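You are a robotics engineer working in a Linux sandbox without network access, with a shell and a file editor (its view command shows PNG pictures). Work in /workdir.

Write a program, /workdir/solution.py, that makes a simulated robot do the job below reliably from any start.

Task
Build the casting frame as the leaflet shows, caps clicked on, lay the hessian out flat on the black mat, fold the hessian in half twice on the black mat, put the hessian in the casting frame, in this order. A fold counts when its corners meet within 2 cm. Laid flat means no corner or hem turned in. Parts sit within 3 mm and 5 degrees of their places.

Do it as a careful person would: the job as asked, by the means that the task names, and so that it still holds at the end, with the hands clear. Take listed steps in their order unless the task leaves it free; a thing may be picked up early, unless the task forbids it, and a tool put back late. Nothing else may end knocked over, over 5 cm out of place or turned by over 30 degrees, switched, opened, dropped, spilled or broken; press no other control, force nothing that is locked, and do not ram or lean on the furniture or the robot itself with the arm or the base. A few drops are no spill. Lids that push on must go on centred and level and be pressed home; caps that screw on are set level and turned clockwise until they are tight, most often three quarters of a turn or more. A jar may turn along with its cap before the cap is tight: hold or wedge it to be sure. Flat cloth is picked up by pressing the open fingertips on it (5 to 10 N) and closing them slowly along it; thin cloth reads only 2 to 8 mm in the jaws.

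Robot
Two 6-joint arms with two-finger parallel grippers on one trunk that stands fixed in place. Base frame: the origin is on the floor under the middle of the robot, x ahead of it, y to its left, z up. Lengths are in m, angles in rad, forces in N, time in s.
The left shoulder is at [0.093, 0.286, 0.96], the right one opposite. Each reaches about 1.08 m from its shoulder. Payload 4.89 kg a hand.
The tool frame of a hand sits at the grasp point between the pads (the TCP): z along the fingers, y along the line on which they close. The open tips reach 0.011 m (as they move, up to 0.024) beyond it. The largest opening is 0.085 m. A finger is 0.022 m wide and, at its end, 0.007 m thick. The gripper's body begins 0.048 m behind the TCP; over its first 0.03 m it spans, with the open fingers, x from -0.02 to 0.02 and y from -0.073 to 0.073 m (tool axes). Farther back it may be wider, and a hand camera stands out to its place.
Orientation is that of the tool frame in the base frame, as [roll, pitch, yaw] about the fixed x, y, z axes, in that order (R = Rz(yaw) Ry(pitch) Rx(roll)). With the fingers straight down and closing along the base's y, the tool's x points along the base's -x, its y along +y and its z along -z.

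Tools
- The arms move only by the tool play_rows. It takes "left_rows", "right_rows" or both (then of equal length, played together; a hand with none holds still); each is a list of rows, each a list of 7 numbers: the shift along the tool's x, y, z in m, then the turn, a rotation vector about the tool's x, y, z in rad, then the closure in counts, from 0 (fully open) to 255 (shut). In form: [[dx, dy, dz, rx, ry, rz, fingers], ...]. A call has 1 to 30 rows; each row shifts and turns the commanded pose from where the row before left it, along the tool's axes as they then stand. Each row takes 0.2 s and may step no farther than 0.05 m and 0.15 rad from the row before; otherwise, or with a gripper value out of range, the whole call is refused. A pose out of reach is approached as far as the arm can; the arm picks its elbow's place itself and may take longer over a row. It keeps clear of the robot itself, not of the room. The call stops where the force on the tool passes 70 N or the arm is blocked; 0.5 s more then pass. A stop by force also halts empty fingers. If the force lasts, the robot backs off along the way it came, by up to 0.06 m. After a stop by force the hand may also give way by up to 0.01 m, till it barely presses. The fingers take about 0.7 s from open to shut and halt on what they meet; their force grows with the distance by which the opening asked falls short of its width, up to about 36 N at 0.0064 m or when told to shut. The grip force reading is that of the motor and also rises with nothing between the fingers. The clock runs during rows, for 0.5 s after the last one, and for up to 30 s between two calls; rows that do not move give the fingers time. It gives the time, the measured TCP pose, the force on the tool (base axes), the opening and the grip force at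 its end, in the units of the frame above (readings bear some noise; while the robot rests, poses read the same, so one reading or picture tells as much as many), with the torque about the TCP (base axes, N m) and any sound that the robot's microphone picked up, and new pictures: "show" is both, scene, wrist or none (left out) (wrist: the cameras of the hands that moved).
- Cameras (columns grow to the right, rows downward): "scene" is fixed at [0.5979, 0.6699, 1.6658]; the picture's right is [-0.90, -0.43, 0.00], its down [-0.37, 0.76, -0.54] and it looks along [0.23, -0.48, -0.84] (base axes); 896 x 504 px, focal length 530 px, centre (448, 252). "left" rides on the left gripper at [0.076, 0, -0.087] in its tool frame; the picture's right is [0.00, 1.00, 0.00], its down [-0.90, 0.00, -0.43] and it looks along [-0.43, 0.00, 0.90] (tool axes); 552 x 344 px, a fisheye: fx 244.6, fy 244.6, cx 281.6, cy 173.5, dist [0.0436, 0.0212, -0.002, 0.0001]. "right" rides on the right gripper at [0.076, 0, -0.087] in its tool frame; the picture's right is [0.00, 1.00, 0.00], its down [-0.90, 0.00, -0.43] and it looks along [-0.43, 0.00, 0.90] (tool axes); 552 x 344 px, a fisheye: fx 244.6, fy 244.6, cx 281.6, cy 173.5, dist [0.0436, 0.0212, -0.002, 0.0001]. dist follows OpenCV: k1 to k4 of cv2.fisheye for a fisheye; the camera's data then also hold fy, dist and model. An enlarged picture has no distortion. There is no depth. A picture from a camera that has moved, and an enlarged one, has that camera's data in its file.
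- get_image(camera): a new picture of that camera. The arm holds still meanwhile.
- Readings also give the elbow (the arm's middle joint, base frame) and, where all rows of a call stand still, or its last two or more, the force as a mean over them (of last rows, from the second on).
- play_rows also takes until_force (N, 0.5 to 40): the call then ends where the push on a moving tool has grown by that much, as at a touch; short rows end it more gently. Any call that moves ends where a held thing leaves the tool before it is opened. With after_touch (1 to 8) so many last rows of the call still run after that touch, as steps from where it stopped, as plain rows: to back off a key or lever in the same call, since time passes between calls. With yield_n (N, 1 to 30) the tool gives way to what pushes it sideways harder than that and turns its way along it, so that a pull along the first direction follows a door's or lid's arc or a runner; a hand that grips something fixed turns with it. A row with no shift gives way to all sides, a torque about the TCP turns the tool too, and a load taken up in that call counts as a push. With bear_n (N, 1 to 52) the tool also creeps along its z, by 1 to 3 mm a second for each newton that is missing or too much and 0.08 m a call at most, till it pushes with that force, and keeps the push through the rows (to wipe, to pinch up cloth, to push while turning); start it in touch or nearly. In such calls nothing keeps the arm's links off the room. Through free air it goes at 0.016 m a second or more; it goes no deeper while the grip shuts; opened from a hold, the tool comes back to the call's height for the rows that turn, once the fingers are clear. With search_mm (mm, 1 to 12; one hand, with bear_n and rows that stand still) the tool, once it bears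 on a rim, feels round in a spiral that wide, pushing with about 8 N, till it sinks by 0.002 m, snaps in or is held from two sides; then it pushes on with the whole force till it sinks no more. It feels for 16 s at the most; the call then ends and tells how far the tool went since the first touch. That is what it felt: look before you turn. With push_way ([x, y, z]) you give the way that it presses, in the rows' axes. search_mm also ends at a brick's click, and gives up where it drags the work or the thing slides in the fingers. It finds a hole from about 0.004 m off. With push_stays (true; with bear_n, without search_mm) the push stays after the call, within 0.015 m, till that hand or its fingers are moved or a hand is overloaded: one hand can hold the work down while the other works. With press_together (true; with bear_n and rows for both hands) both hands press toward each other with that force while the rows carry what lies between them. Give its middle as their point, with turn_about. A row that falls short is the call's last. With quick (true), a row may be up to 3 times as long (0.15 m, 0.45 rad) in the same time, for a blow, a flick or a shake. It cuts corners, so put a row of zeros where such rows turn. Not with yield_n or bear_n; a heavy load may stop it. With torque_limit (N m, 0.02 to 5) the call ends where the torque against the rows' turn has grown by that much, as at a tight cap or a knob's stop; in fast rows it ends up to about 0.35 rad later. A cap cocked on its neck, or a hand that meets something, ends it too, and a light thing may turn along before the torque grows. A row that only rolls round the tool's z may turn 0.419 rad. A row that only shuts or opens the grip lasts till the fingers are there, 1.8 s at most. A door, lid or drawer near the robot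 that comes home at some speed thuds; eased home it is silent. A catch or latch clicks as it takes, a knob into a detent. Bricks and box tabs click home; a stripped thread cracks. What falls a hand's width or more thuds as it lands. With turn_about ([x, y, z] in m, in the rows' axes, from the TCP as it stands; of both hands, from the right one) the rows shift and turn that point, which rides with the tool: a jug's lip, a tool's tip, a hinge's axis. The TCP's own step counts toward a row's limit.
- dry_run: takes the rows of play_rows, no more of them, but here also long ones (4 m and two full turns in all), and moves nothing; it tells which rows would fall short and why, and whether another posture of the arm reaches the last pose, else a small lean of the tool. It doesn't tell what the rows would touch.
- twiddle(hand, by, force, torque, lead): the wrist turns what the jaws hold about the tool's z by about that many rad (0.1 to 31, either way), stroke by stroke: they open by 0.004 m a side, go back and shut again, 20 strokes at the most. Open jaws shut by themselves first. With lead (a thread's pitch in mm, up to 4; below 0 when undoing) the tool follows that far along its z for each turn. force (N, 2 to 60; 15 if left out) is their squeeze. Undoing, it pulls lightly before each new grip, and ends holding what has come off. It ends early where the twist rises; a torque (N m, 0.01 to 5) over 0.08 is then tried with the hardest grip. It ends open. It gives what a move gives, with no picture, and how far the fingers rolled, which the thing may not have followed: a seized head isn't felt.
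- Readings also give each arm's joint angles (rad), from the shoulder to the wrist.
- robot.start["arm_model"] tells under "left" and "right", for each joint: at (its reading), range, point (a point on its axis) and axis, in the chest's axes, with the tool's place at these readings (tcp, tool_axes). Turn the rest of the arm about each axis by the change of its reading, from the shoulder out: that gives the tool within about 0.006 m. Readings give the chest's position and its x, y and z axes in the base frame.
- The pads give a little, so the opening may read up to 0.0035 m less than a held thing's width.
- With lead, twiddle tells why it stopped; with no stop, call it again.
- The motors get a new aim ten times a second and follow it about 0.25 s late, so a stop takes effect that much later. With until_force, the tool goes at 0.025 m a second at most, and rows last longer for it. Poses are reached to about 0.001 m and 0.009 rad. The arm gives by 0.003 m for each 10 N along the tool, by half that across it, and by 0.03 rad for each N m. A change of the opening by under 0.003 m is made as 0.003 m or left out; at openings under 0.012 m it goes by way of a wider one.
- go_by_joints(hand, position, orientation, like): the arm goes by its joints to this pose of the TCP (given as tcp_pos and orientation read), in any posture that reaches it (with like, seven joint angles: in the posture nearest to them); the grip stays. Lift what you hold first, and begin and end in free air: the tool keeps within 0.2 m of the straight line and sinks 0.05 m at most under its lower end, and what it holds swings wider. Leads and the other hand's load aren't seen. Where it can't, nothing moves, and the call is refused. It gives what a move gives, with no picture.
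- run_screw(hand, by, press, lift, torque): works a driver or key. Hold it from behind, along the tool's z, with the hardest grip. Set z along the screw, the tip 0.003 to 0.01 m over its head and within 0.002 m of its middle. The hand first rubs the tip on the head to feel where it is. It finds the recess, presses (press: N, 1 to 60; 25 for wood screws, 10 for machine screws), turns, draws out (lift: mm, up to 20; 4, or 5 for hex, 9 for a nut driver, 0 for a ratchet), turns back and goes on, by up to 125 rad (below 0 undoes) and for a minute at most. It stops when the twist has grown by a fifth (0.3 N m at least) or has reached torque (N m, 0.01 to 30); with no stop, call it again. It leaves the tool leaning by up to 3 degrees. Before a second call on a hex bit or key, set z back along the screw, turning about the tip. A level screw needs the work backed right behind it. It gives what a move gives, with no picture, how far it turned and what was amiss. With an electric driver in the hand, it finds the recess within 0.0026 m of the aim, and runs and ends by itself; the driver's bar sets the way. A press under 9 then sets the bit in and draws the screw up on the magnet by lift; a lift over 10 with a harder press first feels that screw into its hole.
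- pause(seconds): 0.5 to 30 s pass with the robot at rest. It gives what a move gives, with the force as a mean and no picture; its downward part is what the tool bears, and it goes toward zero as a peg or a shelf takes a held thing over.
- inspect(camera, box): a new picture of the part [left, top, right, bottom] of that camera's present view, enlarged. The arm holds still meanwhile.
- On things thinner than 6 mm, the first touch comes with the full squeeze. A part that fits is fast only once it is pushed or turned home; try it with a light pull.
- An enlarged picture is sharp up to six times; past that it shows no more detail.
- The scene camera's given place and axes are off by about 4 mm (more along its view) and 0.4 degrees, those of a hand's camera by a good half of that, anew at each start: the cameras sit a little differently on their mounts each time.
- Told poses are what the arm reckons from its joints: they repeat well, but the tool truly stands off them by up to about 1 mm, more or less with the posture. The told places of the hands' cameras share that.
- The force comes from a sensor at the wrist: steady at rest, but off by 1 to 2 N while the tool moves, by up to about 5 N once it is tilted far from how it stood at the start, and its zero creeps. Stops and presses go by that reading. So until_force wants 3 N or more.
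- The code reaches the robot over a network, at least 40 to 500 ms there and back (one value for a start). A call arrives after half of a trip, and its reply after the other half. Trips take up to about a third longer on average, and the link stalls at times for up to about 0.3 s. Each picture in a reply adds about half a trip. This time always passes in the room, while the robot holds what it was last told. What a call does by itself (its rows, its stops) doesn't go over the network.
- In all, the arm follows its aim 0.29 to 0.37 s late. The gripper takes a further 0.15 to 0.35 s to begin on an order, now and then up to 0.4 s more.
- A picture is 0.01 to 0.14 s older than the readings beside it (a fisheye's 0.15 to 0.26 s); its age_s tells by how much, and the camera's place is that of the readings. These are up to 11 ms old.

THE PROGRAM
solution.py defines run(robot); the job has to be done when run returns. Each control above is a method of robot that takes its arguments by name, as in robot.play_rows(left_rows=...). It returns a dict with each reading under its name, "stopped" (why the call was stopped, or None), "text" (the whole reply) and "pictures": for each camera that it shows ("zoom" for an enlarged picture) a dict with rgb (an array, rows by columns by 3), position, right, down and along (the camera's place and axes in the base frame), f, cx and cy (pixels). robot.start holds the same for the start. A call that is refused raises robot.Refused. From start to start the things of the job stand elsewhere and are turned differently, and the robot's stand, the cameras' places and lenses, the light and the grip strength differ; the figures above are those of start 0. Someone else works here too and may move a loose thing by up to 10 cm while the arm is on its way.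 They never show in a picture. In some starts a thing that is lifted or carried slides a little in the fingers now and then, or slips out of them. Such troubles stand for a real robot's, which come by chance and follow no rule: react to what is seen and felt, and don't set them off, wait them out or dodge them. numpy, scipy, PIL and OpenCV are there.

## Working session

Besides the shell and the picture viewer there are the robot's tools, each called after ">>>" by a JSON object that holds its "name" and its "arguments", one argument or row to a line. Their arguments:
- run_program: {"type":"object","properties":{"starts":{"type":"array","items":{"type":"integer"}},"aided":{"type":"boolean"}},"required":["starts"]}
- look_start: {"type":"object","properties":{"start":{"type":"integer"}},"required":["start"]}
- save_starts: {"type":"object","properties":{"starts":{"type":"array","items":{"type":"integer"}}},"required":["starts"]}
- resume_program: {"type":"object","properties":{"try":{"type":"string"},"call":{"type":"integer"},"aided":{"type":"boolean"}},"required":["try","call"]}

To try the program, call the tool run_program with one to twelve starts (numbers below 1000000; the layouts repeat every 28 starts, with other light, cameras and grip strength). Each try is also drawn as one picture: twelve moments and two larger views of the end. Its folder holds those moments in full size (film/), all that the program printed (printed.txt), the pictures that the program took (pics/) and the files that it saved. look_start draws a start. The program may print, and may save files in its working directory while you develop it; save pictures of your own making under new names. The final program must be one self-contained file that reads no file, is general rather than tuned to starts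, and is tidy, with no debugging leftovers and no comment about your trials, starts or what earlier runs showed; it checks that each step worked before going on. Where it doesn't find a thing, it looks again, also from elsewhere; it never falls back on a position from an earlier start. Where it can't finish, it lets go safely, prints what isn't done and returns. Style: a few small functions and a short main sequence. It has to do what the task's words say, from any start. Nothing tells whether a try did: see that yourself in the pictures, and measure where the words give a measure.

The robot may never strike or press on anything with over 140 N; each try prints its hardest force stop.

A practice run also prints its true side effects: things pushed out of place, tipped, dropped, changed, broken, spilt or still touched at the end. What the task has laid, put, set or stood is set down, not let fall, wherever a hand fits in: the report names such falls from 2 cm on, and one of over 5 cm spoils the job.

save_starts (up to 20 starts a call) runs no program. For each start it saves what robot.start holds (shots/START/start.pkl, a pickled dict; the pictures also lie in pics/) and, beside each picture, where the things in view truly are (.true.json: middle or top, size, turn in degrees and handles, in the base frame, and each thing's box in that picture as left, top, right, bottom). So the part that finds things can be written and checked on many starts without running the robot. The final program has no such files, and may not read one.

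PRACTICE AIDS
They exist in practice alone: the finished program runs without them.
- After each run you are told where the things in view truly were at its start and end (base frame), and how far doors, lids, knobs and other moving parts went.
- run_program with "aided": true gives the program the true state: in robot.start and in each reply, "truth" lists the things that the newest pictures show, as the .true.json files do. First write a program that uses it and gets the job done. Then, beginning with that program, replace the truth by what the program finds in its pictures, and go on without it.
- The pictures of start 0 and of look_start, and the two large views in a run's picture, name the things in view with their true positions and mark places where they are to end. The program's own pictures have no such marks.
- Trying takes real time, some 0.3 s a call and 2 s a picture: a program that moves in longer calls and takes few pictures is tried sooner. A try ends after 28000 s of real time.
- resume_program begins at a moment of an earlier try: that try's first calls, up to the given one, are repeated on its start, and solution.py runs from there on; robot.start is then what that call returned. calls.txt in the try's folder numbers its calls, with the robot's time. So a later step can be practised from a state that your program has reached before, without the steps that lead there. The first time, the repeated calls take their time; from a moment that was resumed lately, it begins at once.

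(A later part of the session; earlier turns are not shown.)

```bash
cd /workdir; cat src/c_frame.py; cat src/b_see.py
```

```text
# ---------------------------------------------------------------- building the frame

LOOKOUTS = [pose((0.84, 0.22), 1.12, 0, (8, 0)), pose((0.70, 0.38), 1.10), pose((0.74, 0.0), 1.10),
            pose((0.78, 0.50), 1.08, -90), pose((0.80, 0.15), 1.05, -130)]
TRAVEL = 0.13           # height of the TCP over the table on the way
REACH = 1.12            # from an arm's root to the farthest thing that it takes
TRIES = 5
END_GRIP = 0.06         # from the middle of a fence that is too far away to be taken under the camera
GIVE = np.array([0.00012, 0.00012, 0, 0, 0, 1.2])       # how far a hand yields for each N and N m


def rise(hand, z):
    if hand.pose[2] < z:
        hand.shift(0, 0, z - hand.pose[2])


def park(hand):
    """Takes a hand up and out to its own side."""
    aside = pose((0.6, 0.36 * hand.side), 1.0, -30 * hand.side)
    if apart(hand.pose, aside) > 0.01:
        rise(hand, 0.88)
        hand.go(pose((hand.pose[0] * 0.8 + 0.12, 0.27 * hand.side), max(hand.pose[2], 0.95), hand.pose[3]), (aside, OPEN))


def search(hand, see, what, lookouts=LOOKOUTS):
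    """Looks from one place after another till see(picture) gives something."""
    for lookout in lookouts:
        hand.go((lookout, OPEN), still=1)
        found = see(hand.look(172, 172))
        if len(found):
            return found
    raise Unseen(f'no {what} is to be seen')


def camera_over(point, z, yaw, tilt=0):
    """The pose from which the upper middle of the hand's picture falls on a point."""
    at = pose(point, z, yaw, -tilt * heading(yaw))
    camera, gaze = at[:3] + axes(at) @ CAMERA, axes(at) @ (-0.26, 0, 0.97)
    return shifted(at, (point[:3] - camera - gaze * (point[2] - camera[2]) / gaze[2])[:2])


def find_frame(hand, z=TABLE + INLAY_TOP):
    """Measures the base from several sides; the same pictures tell how the camera sits on the hand."""
    def see(picture):
        outline = inlay_outline(picture, z)
        return [] if outline is None else inlay_guess(picture, outline, z)
    for _ in range(TRIES):
        guess, views = search(hand, see, 'base', LOOKOUTS[1:]), []
        for yaw, height, tilt in ((60, 0.19, 12), (0, 0.17, 0), (-40, 0.24, -10), (-90, 0.19, 8), (-150, 0.17, 0)):
            hand.go(camera_over(guess, z + height, yaw, tilt), still=2)
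            picture = hand.look(130, 130)
            views += [(picture, outline) for outline in [inlay_outline(picture, z)] if outline is not None]
        if len(views) >= 4:
            inlay, error, misfit = fit_inlay(views, guess)
            note('frame', inlay, error * 1000, misfit)
            if misfit < 0.0012:
                hand.mount_error += error
                return Frame(inlay[:2], inlay[3], inlay[2] - INLAY_TOP, rim_shades([picture for picture, _ in views], inlay))
    raise Stuck('the base could not be measured')


def on_frame(frame, x, y, height):
    return np.r_[frame.centre, frame.table] + spin(frame.yaw) @ (x, y, height)


def inset(points, frame):
    """How far points lie within the inlay's edges; below zero outside it."""
    return (INLAY - np.abs((np.asarray(points)[..., :2] - frame.centre) @ spin(frame.yaw)[:2, :2])).min(-1)


def loose(things, hand, frame):
    """Those of the things that are off the base and within the hand's reach, the nearest first."""
    return sorted((thing for thing in things if inset(thing, frame) < -0.03 and apart(thing, hand.root) < REACH), key=lambda thing: thing[0])


def close_in(hand, see, thing, lookout):
    """Looks at a thing from nearby till it is seen where it was expected; gives it, or None."""
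    for _ in range(TRIES):
        hand.go(*lookout(thing), still=2)
        seen = see(hand.look())
        if not seen:
            return None
        before, thing = thing, min(seen, key=lambda other: apart(other, thing))
        note('closer', thing)
        if apart(thing, before) < 0.008:
            return thing
    return None


def grasp(hand, at, opening, width):
    """Goes along the fingers to a pose and shuts them on a part; tells whether it is in the jaws."""
    hand.go((backed(at, 0.06), opening))
    hand.settle(backed(at, 0.032))
    if not hand.feel(at, 6):
        hand.grip(0, jaw=0.004)
        note('gripped', hand)
        if hand.holds(width):
            return True
        hand.grip(opening, jaw=0.004)
    hand.go(backed(at, 0.075))
    return False


def set_down(hand, at, table):
    """Lowers the held part onto the table and lets go."""
    rise(hand, table + TRAVEL)
    hand.go(shifted(at, (0, 0, hand.pose[2] - at[2])), shifted(at, (0, 0, 0.05)), step=0.03)
    hand.feel(shifted(at, (0, 0, -0.015)), 8)
    note('set down', hand)
    hand.grip(hand.width + 0.02, jaw=0.004)
    rise(hand, table + TRAVEL)


def staging(frame, offset, height):
    """The pose for standing a fence beyond the base, where an upright hand reaches it."""
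    across = nearest(frame.yaw + 90, -60)
    return pose(on_frame(frame, 0.172, 0, 0)[:2] - offset * heading(across), frame.table + height, across)


def lift_clear(hand, stray, frame):
    """Takes a fence however it lies and lays it down in the open; tells whether the jaws got it."""
    at = pose(stray, frame.table + TIP, nearest(stray[2], -60))
    hand.go((shifted(at, (0, 0, 0.14)), 0.052), shifted(at, (0, 0, 0.09)), still=1)
    hand.feel(at)
    hand.shift(0, 0, 0.003)
    hand.grip(0, jaw=0.004)
    note('lift clear', hand)
    held = hand.width > THICK / 2
    if not held:
        hand.grip(0.052)
    hand.shift(0, 0, 0.1, step=0.015)
    if held:
        set_down(hand, staging(frame, 0, TIP), frame.table)
    return held


def drag_clear(hand, stray, frame):
    """Presses the open fingertips on a fence and draws it into the open."""
    def pressing(middle, yaw):
        at = hand.reachable(pose(middle[:2] + 0.012 * unit(middle[:2] - hand.root[:2]), frame.table + THICK + 0.02, yaw), 0.01)
        return backed(pose(middle[:2] + 0.0005 * at[4:], frame.table + THICK, yaw, at[4:]), 0.016)
    start, goal = pressing(stray, nearest(stray[2] - 90, 0)), pressing(staging(frame, 0, 0), frame.yaw)
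    hand.go((shifted(start, (0, 0, 0.11)), 0.07), shifted(start, (0, 0, 0.05)), still=1)
    hand.feel(shifted(start, (0, 0, -0.015)))
    note('pressing', hand)
    hand.go(shifted(goal, (0, 0, hand.pose[2] - start[2])), step=0.005, turn=2, bear_n=5, still=1)
    note('dragged', hand)
    rise(hand, frame.table + TRAVEL)


def hand_over(rig, frame):
    """Passes a fence that the left hand holds on its side to the right hand, which stands it beside the base."""
    left, right = rig.left, rig.right
    spot = on_frame(frame, -0.01, -0.168, TALL)
    middle = spot + (0, 0, 0.075)
    giving = backed(pose(middle[:2] + (0.04, 0), middle[2], 0, (0, -45)), 0.014)
    taking = backed(pose(middle[:2] - (0.03, 0), middle[2], 0, (0, 45)), 0.018)
    rise(left, frame.table + TRAVEL)
    left.go(shifted(giving, (0, 0, 0.03)), giving, step=0.03, still=1)
    right.go((backed(taking, 0.2), 0.05))
    taken = left.holds(TALL) and grasp(right, taking, 0.05, THICK)
    G(rig, 'handover'); note('handover', left, right)
    if taken:
        left.grip(0.06, jaw=0.006)
        left.go(backed(giving, 0.08), shifted(backed(giving, 0.08), (0, 0.12, 0.06)))
        if right.holds(THICK):
            set_down(right, pose(spot[:2] - (0.03, 0), spot[2], 0), frame.table)
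    park(right)
    if left.holds(TALL):
        set_down(left, pose(spot[:2] + (0.04, 0), frame.table + TIP, 0), frame.table)


def stand_up(rig, kind, frame, fitted):
    """Does the next thing toward standing up a fence that has fallen; fitted: (place, yaw) of those on their pins."""
    def see(picture):
        def is_fitted(stray, place, yaw):
            ends = stray[:2] + np.outer((-0.08, 0.08), heading(stray[2]))
            seen_at = on_plane(picture, project(picture, place), frame.table + TALL)
            return np.abs((ends - seen_at[:2]) @ heading(yaw + 90)).max() < 0.016
        return [stray for stray in see_strays(picture, kind, frame)
                if apart(stray, hand.root) < REACH and not any(is_fitted(stray, *seat) for seat in fitted)]
    hand = rig.left
    stray = search(hand, see, kind.name)[0]
    hand.go(camera_over(np.r_[stray[:2], frame.table], frame.table + 0.2, nearest(stray[2], -10)), still=2)
    picture = hand.look()
    stray = next((other for other in see(picture) if apart(other, stray) < 0.03), stray)
    lying = on_its_side(picture, kind, stray, frame.table)
    note('stray', stray, lying, [(t['centre'], t['yaw'], t['tilt']) for t in truth(kind.name)])
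    if lying is not None:
        stray, at = lying, pose(lying[:2] + 0.04 * heading(lying[2]), frame.table + TIP, nearest(lying[2], 0, 360))
        if hand.slack(at) > 0.008 and abs(at[3]) < 135:
            hand.go(shifted(at, (0, 0, 0.12)))
            if grasp(hand, at, TALL + 0.014, TALL):
                return hand_over(rig, frame)
    if hand.slack(pose(stray, frame.table + TIP)) < 0.008 or not lift_clear(hand, stray, frame):
        drag_clear(hand, stray, frame)


def fence_grip(hand, fence, kind, table):
    """How far from its middle a fence is taken, and the pose and opening, tipped over it as far as the reach needs."""
    for offset, most in ((kind.hole - CAMERA[0], 29), (END_GRIP, 60)):
        top = fence[:2] - offset * heading(fence[2])
        outward = heading(fence[2] + 90) * np.sign(heading(fence[2] + 90) @ (top - hand.root[:2]))
        for tilt in range(most):
            cos, sin = heading(tilt)
            depth = 0.022 * cos ** 2
            excess = (depth + THICK / 2 * sin) * sin / cos
            at = pose(top, table + TALL, fence[2], tilt * outward)
            at = backed(shifted(at, -excess / 2 * np.r_[cos * outward, sin]), TIP - depth)
            if hand.slack(at) > 0.009:
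                return offset, at, THICK * cos + excess + 0.008
    raise Stuck(f'a {kind.name} is out of reach')


def take_fence(hand, kind, frame):
    """Takes the nearest standing fence of a kind; gives how far from its middle, or None if that failed."""
    def see(picture):
        return loose(see_fences(picture, kind, frame), hand, frame)
    def over(fence):
        hover = backed(fence_grip(hand, fence, kind, frame.table)[1], 0.075)
        return shifted(hover, (0, 0, max(0, frame.table + TRAVEL - hover[2]))), hover
    fence = close_in(hand, see, search(hand, see, kind.name)[0], over)
    if fence is None:
        return None
    offset, at, opening = fence_grip(hand, fence, kind, frame.table)
    return offset if grasp(hand, at, opening, THICK) else None


def fence_in_hand(hand, kind, offset):
    """How far the held fence's middle lies from the TCP along the fence; None if it is not seen there."""
    at, turn = hand.pose, axes(hand.pose) @ np.diag([-1.0, 1, -1])
    move, steps = fit_fence(hand.look(100, 100), kind, at[:3] + turn @ (offset, 0, -0.003), turn, (0.02, 0.0015, 0.01, 0, 0, 0))
    _, ends, holes = np.linalg.norm(steps, axis=-1)
    note('in hand', move[:3] * 1000, np.linalg.norm(steps, axis=-1).ravel(), hand.width, [(t['centre'], t['tilt']) for t in truth(kind.name)])
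    return offset + move[0] if hand.holds(THICK) and ends.max() > 0.45 and holes.max() > 0.2 else None


def jiggle(hand, radius, **options):
    """Spirals out round the hand's place and comes back."""
    at = hand.pose
    hand.go(*[shifted(at, min(1, angle / 450) * radius * heading(angle)) for angle in range(90, 811, 45)], at, still=2, **options)


def thread(hand, kind, entry, floor, outward):
    """Lowers the held fence over its pins step by step, yielding sideways.

    An end that catches on a pin's top is jiggled onto it; one that catches lower down is drawn off the other fence.
    """
    hand.go(None, still=3)
    free, jiggles, shifts = hand.load, 0, 0
    for _ in range(100):
        load, at = hand.load - free, hand.pose
        pitching = load[3:5] @ heading(at[3] + 90)
        note('thread', hand)
        if at[2] < floor or not hand.holds(THICK) or max(jiggles, shifts) > 8:
            break
        if np.hypot(*load[:2]) > 3 or abs(load[5]) > 0.2:
            hand.shift(*(load * GIVE)[[0, 1, 2, 5]], still=2)
        elif load[2] < 2.5 and abs(pitching) < 0.16:
            hand.shift(0, 0, -0.0018, still=2)
        elif at[2] > entry - 0.006:
            jiggle(hand, 0.0018 + 0.0003 * jiggles)
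            jiggles += 1
            note('caught')
        elif kind is LONG:
            break
        else:
            aside = 0.0012 * np.sign(pitching) * heading(at[3]) + 0.0006 * outward
            hand.go(shifted(at, (0, 0, 0.002)), shifted(at, (*aside, 0.002)), still=2)
            shifts += 1
            note('caught low')


def lower_on_pin(hand, home, force):
    """Presses down toward a pose, jiggling where that is not reached; tells whether it was."""
    for radius in (0.002, 0.002, 0.003, 0.004, None):
        hand.feel(shifted(home, (0, 0, -0.012)), force)
        note('down', hand, home[:4])
        if hand.pose[2] < home[2] + 0.003:
            return True
        if radius:
            jiggle(hand, radius, bear_n=6)
            note('jiggled', hand)
    return False


def press_home(hand, kind, place, yaw):
    """Presses both ends of a fence down with the shut fingertips; gives how far they lie over their height."""
    heights = []
    for end in (1, -1):
        at = pose(place[:2] + end * (kind.hole - 0.03) * heading(yaw), place[2] + TIP, yaw)
        hand.go((shifted(at, (0, 0, 0.035)), 0), shifted(at, (0, 0, 0.02)))
        lower_on_pin(hand, at, 15)
        heights.append(hand.pose[2] - at[2])
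        rise(hand, at[2] + 0.035)
    note('pressed home', np.array(heights) * 1000, [(t['centre'], t['tilt']) for t in truth(kind.name)])
    return np.array(heights)


def seat_fence(hand, kind, offset, place, yaw, frame):
    """Lowers the held fence onto its two pins, its top's middle to a place; tells whether it is on them."""
    hand.go(pose(place[:2] - offset * heading(yaw), frame.table + TRAVEL, yaw), still=2, step=0.03)
    offset = fence_in_hand(hand, kind, offset)
    if offset is None:
        return False
    home = pose(place[:2] - offset * heading(yaw), place[2] + 0.002, yaw)
    entry, outward = home[2] + PIN_TOP - BASE_TOP - TALL / 2 + kind.tongue, unit(place[:2] - frame.centre)
    hand.settle(shifted(home, (0, 0, entry + 0.008 - home[2])))
    thread(hand, kind, entry, home[2] + 0.005, outward)
    if hand.pose[2] > entry - 0.006 or not hand.holds(THICK):
        return False
    hand.feel(shifted(hand.pose, (0, 0, -0.012)), 6)
    hand.shift(*0.0022 * outward, still=1)
    note('home', hand, home[:4])
    hand.grip(0.032, jaw=0.005)
    rise(hand, place[2] + 0.07)
    for _ in range(3):
        heights = press_home(hand, kind, place, yaw)
        if heights.max() < 0.004:
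            rise(hand, frame.table + TRAVEL)
            return heights.min() > -0.004
    raise Stuck(f'a {kind.name} is jammed on its pins')


def fit_a_fence(rig, kind, place, yaw, frame, fitted):
    """Brings a fence onto its pins; one that can only be taken by its end is first stood nearer."""
    hand = rig.left
    for _ in range(3 * TRIES):
        try:
            offset = take_fence(hand, kind, frame)
        except Unseen:
            stand_up(rig, kind, frame, fitted)
            continue
        if offset is None:
            continue
        spot = hand.pose
        rise(hand, frame.table + TRAVEL)
        if offset < END_GRIP and hand.holds(THICK) and seat_fence(hand, kind, offset, place, yaw, frame):
            return
        if hand.holds(THICK):
            set_down(hand, spot if offset < END_GRIP else staging(frame, offset, TALL), frame.table)
        else:
            note('LOST', truth(kind.name))
    raise Stuck(f'a {kind.name} would not go on its pins')


def pins(frame):
    """Where the middles of the four caps belong."""
    return [on_frame(frame, x * LONG.hole, y * SHORT.hole, BASE_TOP + TALL + CAP / 2) for x in (1, -1) for y in (-1, 1)]


def cap_grip(cap, caps, frame):
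    """The pose at which the fingers, coming down beside a cap, stay clearest of the other caps and the frame."""
    def room(aside, yaw):
        fingers = [cap[:2] + side * out * heading(yaw + 90) + (aside + along) * heading(yaw)
                   for side in (-1, 1) for out in (0.016, 0.028) for along in (-0.011, 0, 0.011)]
        to_frame = inset(fingers, frame) if inset(cap, frame) > 0 else -0.033 - inset(fingers, frame)
        clear = min([0.008, *to_frame] + [apart(fingers, other).min() - CAP / 2 for other in caps if apart(other, cap) > 0.012])
        return clear - 1e-5 * abs(yaw + 90) - 0.7 * abs(aside)
    aside, yaw = max(itertools.product((0, -0.004, 0.004), frame.yaw + np.arange(-135, 45, 15)), key=lambda grip: room(*grip))
    return pose(cap[:2] + aside * heading(yaw), cap[2] - CAP / 2 + 0.004 + TIP, yaw)


def take_cap(hand, frame, edge):
    """Takes a loose cap from the table or from between the fences; gives the way from its middle to the TCP, or None."""
    def see(picture):
        def seen_at(points, height):
            return on_plane(picture, project(picture, points), frame.table + height + CAP / 2)
        seen = [cap for cap in see_caps(picture, frame.table + CAP / 2)
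                if apart(cap, seen_at(pins(frame), 0)).min() > 0.012 and cap[0] > edge]
        caps[:] = [cap for cap in (seen_at(cap, INLAY_TOP) for cap in seen) if inset(cap, frame) > 0] + loose(seen, hand, frame)
        return caps
    def over(cap):
        at = cap_grip(cap, caps, frame)
        return [shifted(at, (*0.05 * heading(at[3]), 0.0825))]
    caps = []
    cap = close_in(hand, see, search(hand, see, 'loose cap', LOOKOUTS[1:] + LOOKOUTS[:1])[0], over)
    if cap is not None:
        at = cap_grip(cap, caps, frame)
        if grasp(hand, at, CAP + 0.012, CAP):
            return at[:3] - cap
    return None


def fit_a_cap(hand, pin, frame, edge):
    for _ in range(2 * TRIES):
        offset = take_cap(hand, frame, edge)
        if offset is None:
            continue
        spot = hand.pose
        rise(hand, frame.table + 0.11)
        home = np.r_[pin + offset, spot[3], 0, 0]
        hand.go(shifted(home, (0, 0, 0.03)), step=0.03)
        hand.settle(shifted(home, (0, 0, 0.018)))
        note('cap above', hand, [(t['centre'], t['tilt']) for t in truth('pin cap')])
        hand.rig.sounds.clear()
        if hand.holds(CAP) and lower_on_pin(hand, home, 18) and 'snap' in hand.rig.sounds:
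            hand.grip(0.03, jaw=0.005)
            rise(hand, frame.table + 0.11)
            return
        note('CAP FAILED', hand, hand.rig.sounds)
        if hand.holds(CAP):
            set_down(hand, spot, frame.table)
    raise Stuck('a cap would not click on')


def bare_pins(hand, frame):
    """The pins on which no cap is seen, from whichever side."""
    bare = pins(frame)
    for yaw in (0, -90, 60):
        if bare:
            hand.go((camera_over(on_frame(frame, 0, 0, TALL), frame.table + 0.24, yaw), OPEN), still=2)
            caps = see_caps(hand.look(140, 140), bare[0][2])
            bare = [pin for pin in bare if all(apart(cap, pin) > 0.006 for cap in caps)]
            note('bare', len(bare))
    return bare


def build_frame(rig, frame, edge):
    hand = rig.left
    for kind, x, y, yaw in ((LONG, 0, SHORT.hole, frame.yaw), (SHORT, LONG.hole, 0, nearest(frame.yaw + 90, -60))):
        seats = [(on_frame(frame, side * x, side * y, BASE_TOP + TALL), yaw) for side in (-1, 1)]
        for done, seat in enumerate(seats):
            fit_a_fence(rig, kind, *seat, frame, seats[:done])
    bare = pins(frame)
    for _ in range(TRIES):
        for pin in bare:
            fit_a_cap(hand, pin, frame, edge)
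        bare = bare_pins(hand, frame)
        if not bare:
            return
    raise Stuck('a cap will not stay on')


# ---------------------------------------------------------------- finding the frame's parts

# hole: from the middle; tongue: below the top; redness and darkest: against the base's wood; contrast: against the table
Fence = namedtuple('Fence', 'name length hole tongue redness darkest contrast')
LONG = Fence('long fence', 0.248, 0.108, 0.018, (0.13, 0.55), -3, 0.2)
SHORT = Fence('short fence', 0.218, 0.093, 0.0, (-0.36, -0.07), -0.75, 0.4)
THICK, TALL, TONGUE = 0.018, 0.036, 0.026           # a fence's section, and the length of a tongue
CAP = 0.018                                         # a cap's width and height
INLAY = np.array([0.097, 0.082])                    # half the size of the blue inlay
INLAY_TOP, BASE_TOP, PIN_TOP = 0.019, 0.018, 0.066  # above the table
Frame = namedtuple('Frame', 'centre yaw table wood')    # wood: the shades of the base's rim


def inlay_outline(picture, z):
    """The outline of the blue patch that has the inlay's size, or None."""
    rgb = cv2.GaussianBlur(picture['rgb'].astype(np.float32), (0, 0), 0.9)
    for outline in blobs(rgb[..., 2] > rgb[..., 0], 3000) + blobs(shades(picture)[..., 1] > 0.12, 3000):
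        size = sorted(cv2.minAreaRect(np.float32(on_plane(picture, outline, z)[:, :2]))[1], reverse=True)
        if np.abs(size / (2 * INLAY) - 1).max() < 0.2:
            return outline[::max(1, len(outline) // 200)]
    return None


def inlay_guess(picture, outline, z):
    centre, size, yaw = cv2.minAreaRect(np.float32(on_plane(picture, outline, z)[:, :2]))
    return np.array([*centre, z, nearest(yaw + 90 * (size[1] > size[0]), 0)])


def fit_inlay(views, guess):
    """From (picture, outline) pairs: the inlay's x, y, z and yaw, the error of the camera's mount, the misfit."""
    def misfit(p):
        local = [(on_plane(remounted(picture, p[4:]), outline, p[2]) - p[:3]) @ spin(p[3]) for picture, outline in views]
        return 1000 * np.r_[(np.abs(np.vstack(local)[:, :2]) - INLAY).max(1), p[4:7], 0.6 * p[7:]]
    best = least_squares(misfit, np.r_[guess, np.zeros(6)], loss='soft_l1', x_scale=np.r_[[1e-3] * 3, 0.1, [1e-3] * 6])
    return best.x[:4], best.x[4:], np.percentile(np.abs(best.fun), 80) / 1000


def rim_shades(pictures, inlay):
    """The shades of the bare wood round the inlay."""
    rim = [[(side * (INLAY[0] + 0.012), y, 0) for y in np.linspace(-0.06, 0.06, 9)] for side in (1, -1)]
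    points = inlay[:3] + np.array(rim) @ spin(inlay[3]).T
    return np.nanmedian([sample(picture, shades(picture), points) for picture in pictures], (0, 1, 2))


def standing_edges(kind, gap):
    """For each edge of a fence's top, points just inside and just outside it; the origin is the top's middle."""
    run, edges = np.linspace(-1, 1, 24), []
    for sign in (1, -1):
        ring = np.array([*heading(172 * run), 0 * run]).T
        edges += [[np.c_[run * (kind.length / 2 - TONGUE), 0 * run + sign * (THICK / 2 + d), 0 * run] for d in (-gap, gap)],
                  [np.c_[0 * run + sign * (kind.length / 2 + d), run * 0.006, 0 * run - kind.tongue] for d in (-gap, gap)],
                  [ring * (0.0037 - d) + (sign * kind.hole, 0, -kind.tongue) for d in (-gap, gap)]]
    return np.array(edges)


def fallen_edges(kind, gap):
    """The same for a fence on its side, its top toward -y: the sides, the tongues' ends and the shoulders."""
    run, edges = np.linspace(-1, 1, 24), []
    tongues = TALL / 4 if kind.tongue else -TALL / 4
    for sign in (1, -1):
        edges += [[np.c_[run * (kind.length / 2 - TONGUE), 0 * run + sign * (TALL / 2 + d), 0 * run] for d in (-gap, gap)]]
        edges += [[np.c_[0 * run + sign * (end + d), y + run * 0.006, 0 * run] for d in (-gap, gap)]
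                  for end, y in ((kind.length / 2, tongues), (kind.length / 2 - TONGUE, -tongues))]
    return np.array(edges)


def edge_steps(picture, image, edges, origins, turns):
    """For fences at several places: the image's mean step from outside to inside across each edge."""
    points = origins[:, None] + edges.reshape(-1, 3) @ turns.swapaxes(1, 2)
    values = sample(picture, image, points).reshape(len(points), *edges.shape)
    return np.nan_to_num(values[:, :, 0] - values[:, :, 1]).mean(2)


def fit_fence(picture, kind, middle, turn, spread, edges=standing_edges):
    """Lays a fence on the picture's edges, starting from its upper face's middle and its axes.

    Gives the shift (m) and the turn (degrees) in those axes, which spread limits, and the steps in
    colour across the three pairs of edges.
    """
    def steps(moves, gap):
        turns = turn @ Rotation.from_rotvec(moves[:, 3:], degrees=True).as_matrix()
        return edge_steps(picture, image, edges(kind, gap), middle + moves[:, :3] @ turn.T, turns)
    image, random = shades(picture), np.random.default_rng(0)
    pixel = np.linalg.norm(middle - picture['position']) / picture['f']
    trials = random.uniform(-1, 1, (3000, 6)) * spread
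    for gap in np.geomspace(0.0025, max(0.0004, 0.8 * pixel), 9):
        elite = trials[np.argsort(-np.sqrt(np.linalg.norm(steps(trials, gap), axis=-1)) @ np.tile([2, 1, 1], 2))[:40]]
        trials = elite[random.integers(20, size=500)] + 0.6 * np.subtract(*elite[random.integers(40, size=(2, 500))])
    best = np.median(elite, 0)
    return best, steps(best[None], 0.002)[0].reshape(2, 3, 3).swapaxes(0, 1)


def fit_level(picture, kind, middle, yaw, spread, edges):
    """x, y and yaw of a level fence whose upper face's middle is near a point, and the steps across its edges."""
    move, steps = fit_fence(picture, kind, middle, spin(yaw), (*spread[:2], 0, 0, 0, spread[2]), edges)
    return np.array([*(middle + spin(yaw) @ move[:3])[:2], yaw + move[5]]), steps


def strips(mask, grid, length, beyond, beside, least):
    """Middles and yaws of the mask's strips of a length; what goes on beyond or beside one counts against it."""
    def kernel(yaw):
        along, across, _ = np.abs(plane_grid((0, 0), 0.15, 0, grid[1, 0, 0] - grid[0, 0, 0]) @ spin(yaw)).transpose(2, 0, 1)
        parts = ((1, (across < 0.007) & (along < length / 2)),
                 (-beyond, (across < 0.007) & (np.abs(along - length / 2 - 0.016) < 0.009)),
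                 (-beside, (np.abs(across - 0.034) < 0.004) & (along < length / 2)))
        return np.float32(sum(weight * part / part.sum() for weight, part in parts))
    yaws = np.arange(-150, 30, 2.0)
    scores = np.array([cv2.filter2D(np.float32(mask), -1, kernel(yaw)) for yaw in yaws])
    while scores.max() > least:
        turn, row, column = np.unravel_index(scores.argmax(), scores.shape)
        note('strip', scores.max(), grid[row, column], yaws[turn]) if beside else 0
        along, across, _ = np.abs((grid - grid[row, column]) @ spin(yaws[turn])).transpose(2, 0, 1)
        scores[:, (along < 0.15) & (across < 0.017 + beside * 0.02)] = 0
        yield grid[row, column], yaws[turn]


def fence_shades(picture, frame, z):
    """A level grid of points in view, and their redness and light against the base's wood."""
    grid = plane_grid(on_plane(picture, (276, 250), z), 0.42, z, 0.002)
    redness, _, light = cv2.split(np.nan_to_num(sample(picture, shades(picture), grid) - frame.wood, nan=-5))
    return grid, redness, light


def see_fences(picture, kind, frame):
    """x, y and yaw of the fences of a kind that stand on the table."""
    grid, redness, light = fence_shades(picture, frame, frame.table + TALL)
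    ridge = cv2.morphologyEx(light, cv2.MORPH_TOPHAT, disc(15)) > kind.contrast
    found = []
    for middle, yaw in strips(ridge & (redness > kind.redness[0]) & (redness < kind.redness[1]), grid, kind.length, 0.25, 0, 0.55):
        fence, steps = fit_level(picture, kind, middle, yaw, (0.022, 0.006, 3), standing_edges)
        sides, ends, holes = steps[..., 2]
        if min(sides.min(), ends.max(), holes.max()) > 0.22:
            found.append(fence)
    return found


def see_strays(picture, kind, frame):
    """x, y and yaw of what has the colour and the length of a kind of fence, however it lies; the likeliest first."""
    grid, redness, light = fence_shades(picture, frame, frame.table + (THICK + TALL) / 2)
    mask = (redness > kind.redness[0]) * (redness < kind.redness[1]) * np.clip(light - kind.darkest, 0, 1)
    found = []
    for middle, yaw in strips(mask, grid, kind.length - 0.01, 0.6, 0.5, 0.73):
        along, across, _ = np.abs((grid - middle) @ spin(yaw)).transpose(2, 0, 1)
        dx, dy, x, y = cv2.fitLine(np.float32(grid[(mask > 0.7) & (along < 0.085) & (across < 0.028)][:, :2]), cv2.DIST_L2, 0, 0.001, 0.001).ravel()
        found.append(np.array([x, y, nearest(bearing((dx, dy)), yaw)], float))
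    return found


def on_its_side(picture, kind, stray, table):
    """x, y and yaw of a stray fence if it lies flat on its side, or None."""
    def plainness(fit):
        sides, ends, shoulders = fit[1][..., 2]
        return min(sides.max(), *ends, *shoulders)
    best = max((fit_level(picture, kind, np.r_[stray[:2], table + THICK], stray[2] + turn, (0.015, 0.015, 5), fallen_edges)
                for turn in (0, 180)), key=plainness)
    note('on its side', best[0], best[1][..., 2].ravel())
    return best[0] if plainness(best) > 0.25 else None


def see_caps(picture, z):
    """The middles of the red caps, taken to lie at a height."""
    redness = shades(picture)[..., 0]
    found = []
    for outline in blobs(cv2.morphologyEx(np.uint8(redness > 0.72), cv2.MORPH_OPEN, disc(3)), 25):
        pixel, size, _ = cv2.minAreaRect(outline)
        middle = on_plane(picture, pixel, z)
        size = np.array(size) / picture['f'] * ((middle - picture['position']) @ picture['along'])
        if 0.8 * CAP < size.min() and size.max() < 1.9 * CAP and 1 < outline.min() and outline.max() < len(redness) - 2:
            found.append(middle)
    return found
```

```bash
cd /workdir; grep -n "faces" runs/125_start116/log.txt | cut -c1-400; cat x.py | head -60; cat xv.py; ls runs/125_start116 runs/125_start116/pics | head -40
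```

```text
1:[5 p1 233s] faces L[0.5595 0.0178 0.7527][-98.   66.7 -15.3] F[-1.2, 1.5, 0.8] T[0.0, 0.01, -0.15] w=0.0023 R[ 0.5593 -0.0856  0.7525][97.8 66.7 15.2] F[-0.9, -0.9, -1.0] T[-0.02, -0.03, 0.09] w=0.0023
2:[14 p3 254s] faces L[0.5598 0.0183 0.7528][-97.9  66.6 -15.3] F[-0.3, 2.3, 0.9] T[-0.05, -0.01, -0.29] w=0.0031 R[ 0.5592 -0.086   0.7529][98.1 66.7 15.2] F[-0.8, -1.4, -1.1] T[0.01, -0.01, 0.14] w=0.0023
3:[23 p5 273s] faces L[0.5598 0.0182 0.7544][-97.9  67.3 -15.4] F[1.0, 1.4, 5.9] T[-0.02, -0.21, -0.19] w=0.0027 R[ 0.5593 -0.085   0.7532][98.2 67.1 15.2] F[0.0, -1.1, 1.5] T[0.01, -0.09, 0.1] w=0.0023
4:[32 p7 294s] faces L[0.5591 0.0184 0.7527][-97.9  66.9 -15.4] F[-0.2, 1.4, 2.0] T[-0.01, 0.06, -0.2] w=0.0035 R[ 0.5589 -0.0859  0.7521][97.8 66.8 14.9] F[-0.8, -1.0, -1.0] T[-0.01, -0.01, 0.09] w=0.0
5:[34 p7 303s] faces L[0.5588 0.0176 0.7518][-98.5  66.8 -15.5] F[0.0, 2.0, 1.8] T[-0.04, -0.04, -0.23] w=0.0031 R[ 0.5594 -0.086   0.7521][98.  66.6 15.3] F[-0.7, -1.0, -0.9] T[-0.03, 0.0, 0.09] w=0.0
6:[36 p7 312s] faces L[0.5593 0.0181 0.7527][-98.   66.7 -15.3] F[-1.3, 1.9, 1.4] T[-0.03, -0.02, -0.22] w=0.002 R[ 0.5592 -0.0855  0.7525][98.  67.1 15.3] F[-0.8, -0.9, -1.2] T[-0.03, -0.05, 0.09] w=0.0
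from dev import *
import glob
def resume(robot,run):
    g=rig_for(robot); st=os.path.basename(os.getcwd())
    f=[f for f in glob.glob(f'/workdir/runs/{run}_*/state.pk')]
    f=f[0] if len(f)==1 else [a for a in f if a.split('/')[-2].split('_')[1]==st.split('_')[-1]][0]
    F,mat,e=pickle.load(open(f,'rb')); pickle.dump((F,mat,e),open('state.pk','wb'))
    g.left.mount_error,g.left.cast,g.right.cast=e if len(e)==3 else (e,np.array((0.04,-0.03,0)),np.array((0.04,-0.03,0)))
    if len(F)==3:
        P=[pickle.load(open(os.path.dirname(f)+'/p00%d.pkl'%i,'rb')) for i in range(2,7)]
        F=(*F,rim_shades(P,np.r_[F[0],F[2]+INLAY_TOP,F[1]]))
    return g,g.left,g.right,Frame(*F),Mat(*mat)
def side_view(R,x=0.735,y=-0.19):
    R.go((pose((0.70,-0.25),0.9,90,(0,40)),OPEN),pose((x,y),0.775,90,(0,50)),still=2)
def sv(R): return R.rig.robot.inspect(camera="right",box=[170,150,330,230])
from x import *
def variant(n):
    f='/workdir/counter.txt'; k=int(open(f).read()); open(f,'w').write(str(k+1)); return k%n
def rel(g,tag):
    g.robot.get_image(camera='scene'); c=np.array(truth('hessian')[0]['own_corners'])*1000; r=np.round(c-c[:2].mean(0)).astype(int)
    gap=max(np.linalg.norm(a-b) for a,b in itertools.combinations(c,2))
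    s=f'{tag} {(r[1]-r[0])[:2].tolist()} {r[3][:2].tolist()}{r[2][:2].tolist()} max{gap:.0f} w{g.left.width*1000:.1f}'.replace(', ',',')
    note('REL',s); print(s); gp(tag)
def src_run():
    return open('/workdir/src_run.txt').read().strip()
def pin(L,mat,c,back=0.028,side=0.025):
    spot=c[3]+back*unit(c[0]-c[3])+side*unit(c[2]-c[3])
    at=backed(pose(spot,mat.z+0.002,-90,(0,-20)),TIP)
    L.go((shifted(at,(0,0.02,0.08)),0),shifted(at,(0,0,0.022)),still=1)
    L.feel(shifted(at,(0,0,-0.01)))
    L.go(None,still=3,bear_n=6,push_stays=True); note('pinned',L)
def drag(g,mat):
    hand=g.left; start=hand.pose
    carry(g, *[{hand: pose((mat.edge + x, start[1] - y), start[2], turn - 90)} for x, y, turn in TRAIL], step=0.012); rel(g,'dragged')
    hand.go((shifted(hand.pose, (0, -0.006)), 0.02), still=2)
    hand.go(shifted(hand.pose, (0, -0.004, 0.05)), step=0.015)
    survey(g, mat, hand.pose[:2] + (0, 0.05), 0.19); rel(g,'released')
runs/125_start116:
calls.txt
film
film.png
log.txt
p001.pkl
p002.pkl
p003.pkl
p004.pkl
p005.pkl
p006.pkl
p007.pkl
p008.pkl
pics
printed.txt
solution.py
state.pk

runs/125_start116/pics:
113_zoom.json
113_zoom.png
114_scene.json
114_scene.png
120_scene.json
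120_scene.png
124_scene.json
124_scene.png
129_scene.json
129_scene.png
133_scene.json
133_scene.png
138_scene.json
138_scene.png
142_scene.json
142_scene.png
154_scene.json
154_scene.png
```

```bash
cd /workdir; cat t_lay2.py; cat dev.py; for d in runs/12[34]_*; do echo $d; grep -E "fold1|faces" $d/log.txt | cut -c1-330; done
```

```text
import sys,glob,re,ast,numpy as np,itertools
# corners 2 and 3 (the upper half) against the lower half's mean, in mm
for d in sorted(glob.glob(f'runs/{sys.argv[1]}_*'),key=lambda d:int(d.split('start')[1])):
    out=[]
    for l in open(d+'/log.txt'):
        m=re.search(r'GAPS (\w+).* c (\[\[.*\]\])',l)
        if 'SLIPPED' in l: break
        if ' pinch L' in l and out: out.append('w'+l.split('w=')[1].strip()[3:])
        if not m or not re.search(sys.argv[2],m[1]): continue
        c=np.array(ast.literal_eval(m[2])); r=np.round(c-c[:2].mean(0)).astype(int)
        out.append(m[1][:4]+(f' {(c[1]-c[0])[:2].tolist()}{(c[2]-c[3])[:2].tolist()}' if m[1]=='fold1' else f' {r[3][:2].tolist()}{r[2][:2].tolist()}').replace(', ',','))
    print(d.split('start')[1],' '.join(out))
"""development hooks: logging, saving of pictures, truth"""
import sys,pickle,time,os
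sys.path.insert(0,'/workdir')
import numpy as np, core
from core import *
np.set_printoptions(precision=4,suppress=True,linewidth=200)
T0=time.time()
class D: n=0; calls=0; truth=None; rig=None; log=open('log.txt','w'); quiet=()
def fmt(a):
    if isinstance(a,Hand): return f"{a.name[0].upper()}{np.round(a.pose[:3],4)}{np.round(a.pose[3:],1)} F{a.read('force')} T{a.read('ft_torque')} w={a.width}"
    if isinstance(a,(float,np.floating)): return '%.4f'%a
    return str(a).replace('\n','')
def note(*a):
    s=f'[{D.calls} p{D.n} {time.time()-T0:.0f}s] '+' '.join(map(fmt,a)); D.log.write(s+'\n'); D.log.flush()
core.note=note
class Spy:
    def __init__(s,r): s.r=r; s.start=r.start; s.Refused=r.Refused
    def __getattr__(s,k):
        f=getattr(s.r,k)
        def call(**kw):
            rep=f(**kw); D.calls+=1
            if rep.get('truth'): D.truth=rep['truth']
            if k in('inspect','get_image'):
                D.n+=1; p=dict(list(rep['pictures'].values())[0]); p['truth']=rep.get('truth'); p['cam']=kw['camera']
                if D.rig: p['read']={k:v for k,v in D.rig.state.items() if k not in('pictures','text','arm_model','truth')}; p['cast']=getattr(D.rig,kw['camera']).cast if kw['camera']!='scene' else None; p['err']=getattr(D.rig,kw['camera']).mount_error.copy() if kw['camera']!='scene' else None
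                pickle.dump(p,open('p%03d.pkl'%D.n,'wb'))
            else:
                ex={a:v for a,v in rep.items() if 'joints allow' not in a and not a.startswith(('stops so','stopped in','left_','right_','chest','time_s','text','pictures','truth')) and v is not None and 'as much as was asked' not in str(v)}
                if ex: note('   *',str(ex)[:300])
            return rep
        return call
def rig_for(robot):
    D.rig=Rig(Spy(robot)); return D.rig
def truth(name): return [t for t in D.truth or [] if t['name']==name]
def scene(rig,P=(0.785,-0.015,0.78),r=100):
    if not hasattr(D,'sc'): D.sc=rig.robot.r.get_image(camera='scene')['pictures']['scene']; D.calls+=1
    u,v=project(D.sc,P); return rig.robot.inspect(camera='scene',box=[int(b) for b in (max(0,u-r),max(0,v-r),min(895,u+r),min(503,v+r))])
core.truth=truth
def diag_truth():
    t=truth('hessian')
    if not t: return None
    c=np.array(t[0]['own_corners']); return np.linalg.norm(c[0]-c[2])-np.linalg.norm(c[1]-c[3])
core.diag_truth=diag_truth
def gp(tag):
    t=truth('hessian')
    if t:
        c=np.array(t[0]['own_corners'])
        note('GAPS',tag,' '.join(f'{i}{j}:{int(1000*np.linalg.norm(c[i]-c[j]))}' for i,j in itertools.combinations(range(4),2) if np.linalg.norm(c[i]-c[j])<0.08),'c',np.round(c*1000).astype(int).tolist(),t[0]['lies_open'],t[0]['top_z'])
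core.gp=gp
def G(g,t): g.robot.get_image(camera='scene'); gp(t)
core.G=G
core.rig_for=rig_for
def save_state(rig,F,mat): pickle.dump((tuple(F),tuple(mat),(rig.left.mount_error,rig.left.cast,rig.right.cast)),open('state.pk','wb'))
core.save_state=save_state
runs/123_start120
[435 p39 608s] GAPS fold1 01:3 23:5 c [[845, 25, 744], [847, 23, 743], [575, 29, 731], [570, 29, 732]] 0.5300 0.7480
[438 p39 620s] faces L[0.5614 0.0228 0.7527][-98.3  67.  -15.5] F[0.8, -2.8, 5.9] T[0.27, -0.07, 0.35] w=0.0027 R[ 0.5623 -0.081   0.7532][97.7 67.4 15.2] F[1.4, 3.2, 8.5] T[-0.35, 0.36, -0.37] w=0.0027
[481 p47 753s] faces L[ 0.5589 -0.1631  0.7461][-93.2  84.9  -4.5] F[0.7, -2.8, 1.5] T[0.18, 0.1, 0.44] w=0.0044
runs/123_start121
[395 p38 688s] GAPS fold1 01:3 23:8 c [[847, 25, 745], [845, 24, 743], [578, 30, 727], [572, 31, 733]] 0.5300 0.7510
[398 p38 701s] faces L[0.5608 0.0228 0.7504][-98.4  66.8 -15.3] F[1.7, 0.5, 2.1] T[0.04, 0.4, -0.04] w=0.0023 R[ 0.56   -0.0823  0.7515][98.  66.8 15.3] F[-0.5, 2.1, -1.5] T[-0.04, -0.19, -0.24] w=0.0029
runs/123_start122
[414 p37 606s] GAPS fold1 01:2 23:4 c [[846, 24, 744], [846, 22, 743], [572, 26, 732], [569, 26, 735]] 0.5100 0.7500
[417 p37 627s] faces L[0.56   0.0165 0.7517][-98.1  66.7 -15.3] F[2.0, 0.5, 0.1] T[-0.04, -0.14, -0.08] w=0.0027 R[ 0.5599 -0.0881  0.7528][98.1 67.2 15.5] F[2.4, -0.4, 1.2] T[0.01, -0.06, 0.21] w=0.0027
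[461 p45 762s] faces L[ 0.5565 -0.1598  0.7453][-93.   84.9  -4.9] F[2.2, 0.5, -2.1] T[-0.03, -0.36, 0.0] w=0.0039
runs/123_start123
[384 p35 692s] GAPS fold1 01:2 23:7 c [[846, 23, 745], [846, 22, 743], [576, 28, 727], [571, 29, 733]] 0.5300 0.7510
[387 p35 716s] faces L[0.5608 0.0189 0.7529][-98.2  67.1 -15.4] F[2.1, -3.1, -1.4] T[0.04, -0.13, 0.35] w=0.0025 R[ 0.5613 -0.0845  0.7519][98.3 66.9 15.6] F[-1.3, -0.5, -0.1] T[0.02, -0.21, 0.07] w=0.0031
[443 p45 891s] faces L[ 0.5584 -0.1618  0.7462][-93.   84.9  -4.1] F[1.5, -3.6, -1.4] T[-0.07, -0.2, 0.52] w=0.0043
runs/123_start124
[413 p42 694s] GAPS fold1 01:5 23:31 c [[847, 22, 744], [844, 18, 743], [576, -3, 743], [582, 27, 735]] 0.5000 0.7590
[416 p42 716s] faces L[0.5618 0.0141 0.7507][-98.2  67.1 -15.4] F[1.0, -4.9, -3.4] T[0.04, -0.45, 0.61] w=0.0041 R[ 0.562  -0.09    0.7518][98.1 67.  15.2] F[-0.1, 1.9, 3.5] T[-0.14, -0.08, -0.31] w=0.0027
[460 p50 865s] faces L[ 0.56   -0.1678  0.7448][-91.9  85.   -3. ] F[1.5, -5.8, -2.7] T[-0.04, -0.42, 0.79] w=0.0044
runs/123_start125
runs/123_start126
[444 p43 749s] GAPS fold1 01:3 23:2 c [[847, 22, 747], [845, 21, 745], [571, 27, 734], [570, 26, 736]] 0.5100 0.7490
[447 p43 774s] faces L[0.5613 0.0175 0.7537][-97.9  66.9 -15.1] F[1.2, -3.8, 0.1] T[0.2, 0.03, 0.38] w=0.0029 R[ 0.561  -0.0879  0.753 ][98.1 66.9 15.4] F[0.1, 0.2, 0.4] T[0.01, -0.13, 0.0] w=0.0029
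[497 p52 952s] faces L[ 0.5586 -0.1643  0.7461][-92.6  84.9  -3.5] F[1.8, -4.9, 0.8] T[0.07, 0.11, 0.6] w=0.0043
runs/123_start127
[402 p40 611s] GAPS fold1 01:2 23:6 c [[845, 26, 744], [845, 24, 743], [574, 29, 728], [570, 29, 733]] 0.5300 0.7510
[405 p40 638s] faces L[0.5606 0.0203 0.7518][-98.1  67.5 -15.3] F[0.6, -3.4, 4.1] T[0.29, 0.05, 0.46] w=0.0027 R[ 0.561  -0.0832  0.7519][98.2 66.7 15.5] F[0.9, 2.0, 1.1] T[-0.15, 0.14, -0.25] w=0.003
[454 p49 786s] faces L[ 0.5584 -0.1572  0.7447][-92.7  85.   -4. ] F[0.3, -3.7, 0.8] T[0.13, 0.15, 0.5] w=0.0046
runs/124_start121
[547 p65 1255s] GAPS fold1 01:2 23:5 c [[844, 26, 745], [844, 25, 743], [573, 32, 727], [570, 32, 731]] 0.5300 0.7490
[550 p65 1269s] faces L[0.5582 0.0242 0.7522][-98.2  67.  -15.4] F[3.0, 0.0, 3.5] T[0.08, 0.35, 0.04] w=0.0029 R[ 0.5587 -0.0809  0.7524][98.2 66.7 15.5] F[-0.3, 1.9, -0.6] T[-0.08, -0.07, -0.2] w=0.0136
[555 p65 1293s] faces L[0.5545 0.0242 0.7517][-98.   66.9 -15.1] F[3.0, -0.2, 3.2] T[0.13, 0.6, 0.02] w=0.0128 R[ 0.554  -0.0812  0.7523][98.1 66.7 15.5] F[-0.2, 1.9, -0.8] T[-0.05, -0.1, -0.21] w=0.0
[557 p65 1302s] SLIPPED aceback (most recent call last):  File "/workdir/core.py", line 1402, in fold_into_frame    packet = fold_across(rig, mat, strip, HESSIAN[np.abs(HESSIAN - extent(flat)[0]).argmin()])  File "/workdir/core.py", line 1290, in fold_across    start = take_by_faces(rig, mat, hands, corners[:2, 1].mean(), span, 
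runs/124_start124
[414 p40 841s] GAPS fold1 01:2 23:7 c [[846, 22, 745], [846, 20, 743], [576, 28, 728], [571, 28, 733]] 0.5200 0.7510
[417 p40 876s] faces L[0.5599 0.018  0.7507][-98.3  66.8 -15.1] F[1.2, -5.2, -2.4] T[0.08, -0.54, 0.6] w=0.0027 R[ 0.5588 -0.0869  0.7511][98.3 66.7 15.5] F[-0.3, 1.5, 2.2] T[-0.13, 0.0, -0.26] w=0.0031
[467 p49 1098s] faces L[ 0.5571 -0.168   0.7448][-91.7  84.9  -2.3] F[1.4, -5.7, -3.6] T[-0.07, -0.46, 0.77] w=0.0041
runs/124_start125
[540 p70 1117s] GAPS fold1 01:3 23:1 c [[846, 22, 744], [845, 19, 743], [571, 27, 733], [570, 28, 734]] 0.5200 0.7510
[543 p70 1141s] faces L[0.559  0.0182 0.7523][-98.   66.9 -15.1] F[-0.5, -2.1, 1.3] T[0.12, 0.17, 0.36] w=0.0023 R[ 0.5592 -0.0863  0.7516][98.2 66.9 15.2] F[2.1, -0.9, -2.1] T[0.08, -0.26, 0.14] w=0.0029
[599 p80 1327s] faces L[ 0.5563 -0.1696  0.7465][-90.  85.   0.] F[-0.2, -2.6, 1.5] T[-0.02, 0.24, 0.49] w=0.004
runs/124_start128
[394 p38 830s] GAPS fold1 01:3 23:3 c [[845, 23, 745], [843, 22, 743], [571, 29, 732], [569, 28, 735]] 0.5200 0.7510
[397 p38 847s] faces L[0.5586 0.0208 0.7537][-97.9  66.9 -15.1] F[-2.0, -1.9, 1.7] T[0.13, 0.04, 0.22] w=0.0029 R[ 0.5584 -0.0827  0.753 ][98.1 66.8 15. ] F[-1.8, -0.3, -0.1] T[-0.05, -0.19, 0.02] w=0.0023
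[447 p47 1061s] faces L[ 0.5562 -0.1531  0.7469][-95.5  84.4  -8.1] F[-2.5, -3.1, 1.5] T[0.08, 0.18, 0.39] w=0.0044
runs/124_start129
[418 p40 856s] GAPS fold1 01:2 23:8 c [[843, 23, 744], [844, 21, 743], [577, 27, 726], [570, 28, 730]] 0.5100 0.7530
[421 p40 886s] faces L[0.5593 0.0168 0.7515][-98.3  66.8 -15.4] F[0.6, -0.2, 0.6] T[-0.02, -0.07, -0.03] w=0.0032 R[ 0.5583 -0.0862  0.7515][98.  67.2 15.4] F[3.3, -0.8, 2.0] T[0.04, -0.02, 0.17] w=0.0032
[477 p50 1113s] faces L[ 0.5574 -0.1636  0.7456][-92.2  84.9  -3.3] F[0.5, 0.2, 0.3] T[0.0, 0.07, -0.05] w=0.004
runs/124_start130
[470 p41 896s] GAPS fold1 01:2 23:2 c [[844, 24, 744], [845, 22, 743], [571, 30, 732], [569, 29, 733]] 0.5300 0.7500
[473 p41 915s] faces L[0.5581 0.0213 0.7514][-98.1  66.7 -15.3] F[1.2, -1.5, -1.0] T[0.14, -0.03, 0.19] w=0.0024 R[ 0.5584 -0.0825  0.7517][98.3 66.9 15.1] F[1.7, -0.7, 2.7] T[0.09, -0.04, 0.14] w=0.0029
[523 p50 1121s] faces L[ 0.5556 -0.1594  0.7453][-93.3  84.6  -4.9] F[1.7, -1.9, -1.2] T[0.15, -0.09, 0.3] w=0.004
runs/124_start131
[431 p46 856s] GAPS fold1 01:2 23:3 c [[844, 23, 744], [845, 21, 743], [571, 29, 732], [569, 28, 734]] 0.5200 0.7500
[434 p46 890s] faces L[0.5583 0.0212 0.7515][-98.1  66.8 -15.6] F[0.3, -0.5, -1.3] T[0.01, -0.24, 0.01] w=0.0027 R[ 0.5589 -0.0843  0.7521][98.3 66.7 15.6] F[0.9, 0.4, -3.2] T[0.07, -0.49, 0.1] w=0.0024
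[478 p54 1091s] faces L[ 0.5562 -0.1638  0.7458][-93.1  84.9  -4.6] F[-0.2, -1.3, -1.5] T[0.02, -0.36, 0.08] w=0.0041
runs/124_start132
[411 p41 903s] GAPS fold1 01:2 23:7 c [[844, 26, 745], [843, 25, 743], [572, 28, 728], [568, 29, 734]] 0.5300 0.7490
[414 p41 921s] faces L[0.5573 0.0205 0.7505][-98.2  66.7 -15.2] F[1.5, 2.5, 0.4] T[-0.08, 0.12, -0.37] w=0.012 R[ 0.5568 -0.0831  0.7521][98.2 66.8 15.5] F[-1.5, -2.9, 3.1] T[0.18, 0.0, 0.35] w=0.0029
[419 p41 967s] faces L[0.5542 0.0194 0.7513][-98.2  67.  -15.2] F[2.1, 3.4, 0.6] T[-0.11, 0.23, -0.53] w=0.0021 R[ 0.5537 -0.0844  0.7507][98.1 66.9 15.4] F[-1.1, -2.9, 0.5] T[0.16, 0.05, 0.34] w=0.0
[421 p41 975s] SLIPPED aceback (most recent call last):  File "/workdir/core.py", line 1402, in fold_into_frame    packet = fold_across(rig, mat, strip, HESSIAN[np.abs(HESSIAN - extent(flat)[0]).argmin()])  File "/workdir/core.py", line 1290, in fold_across    start = take_by_faces(rig, mat, hands, corners[:2, 1].mean(), span, 6
```

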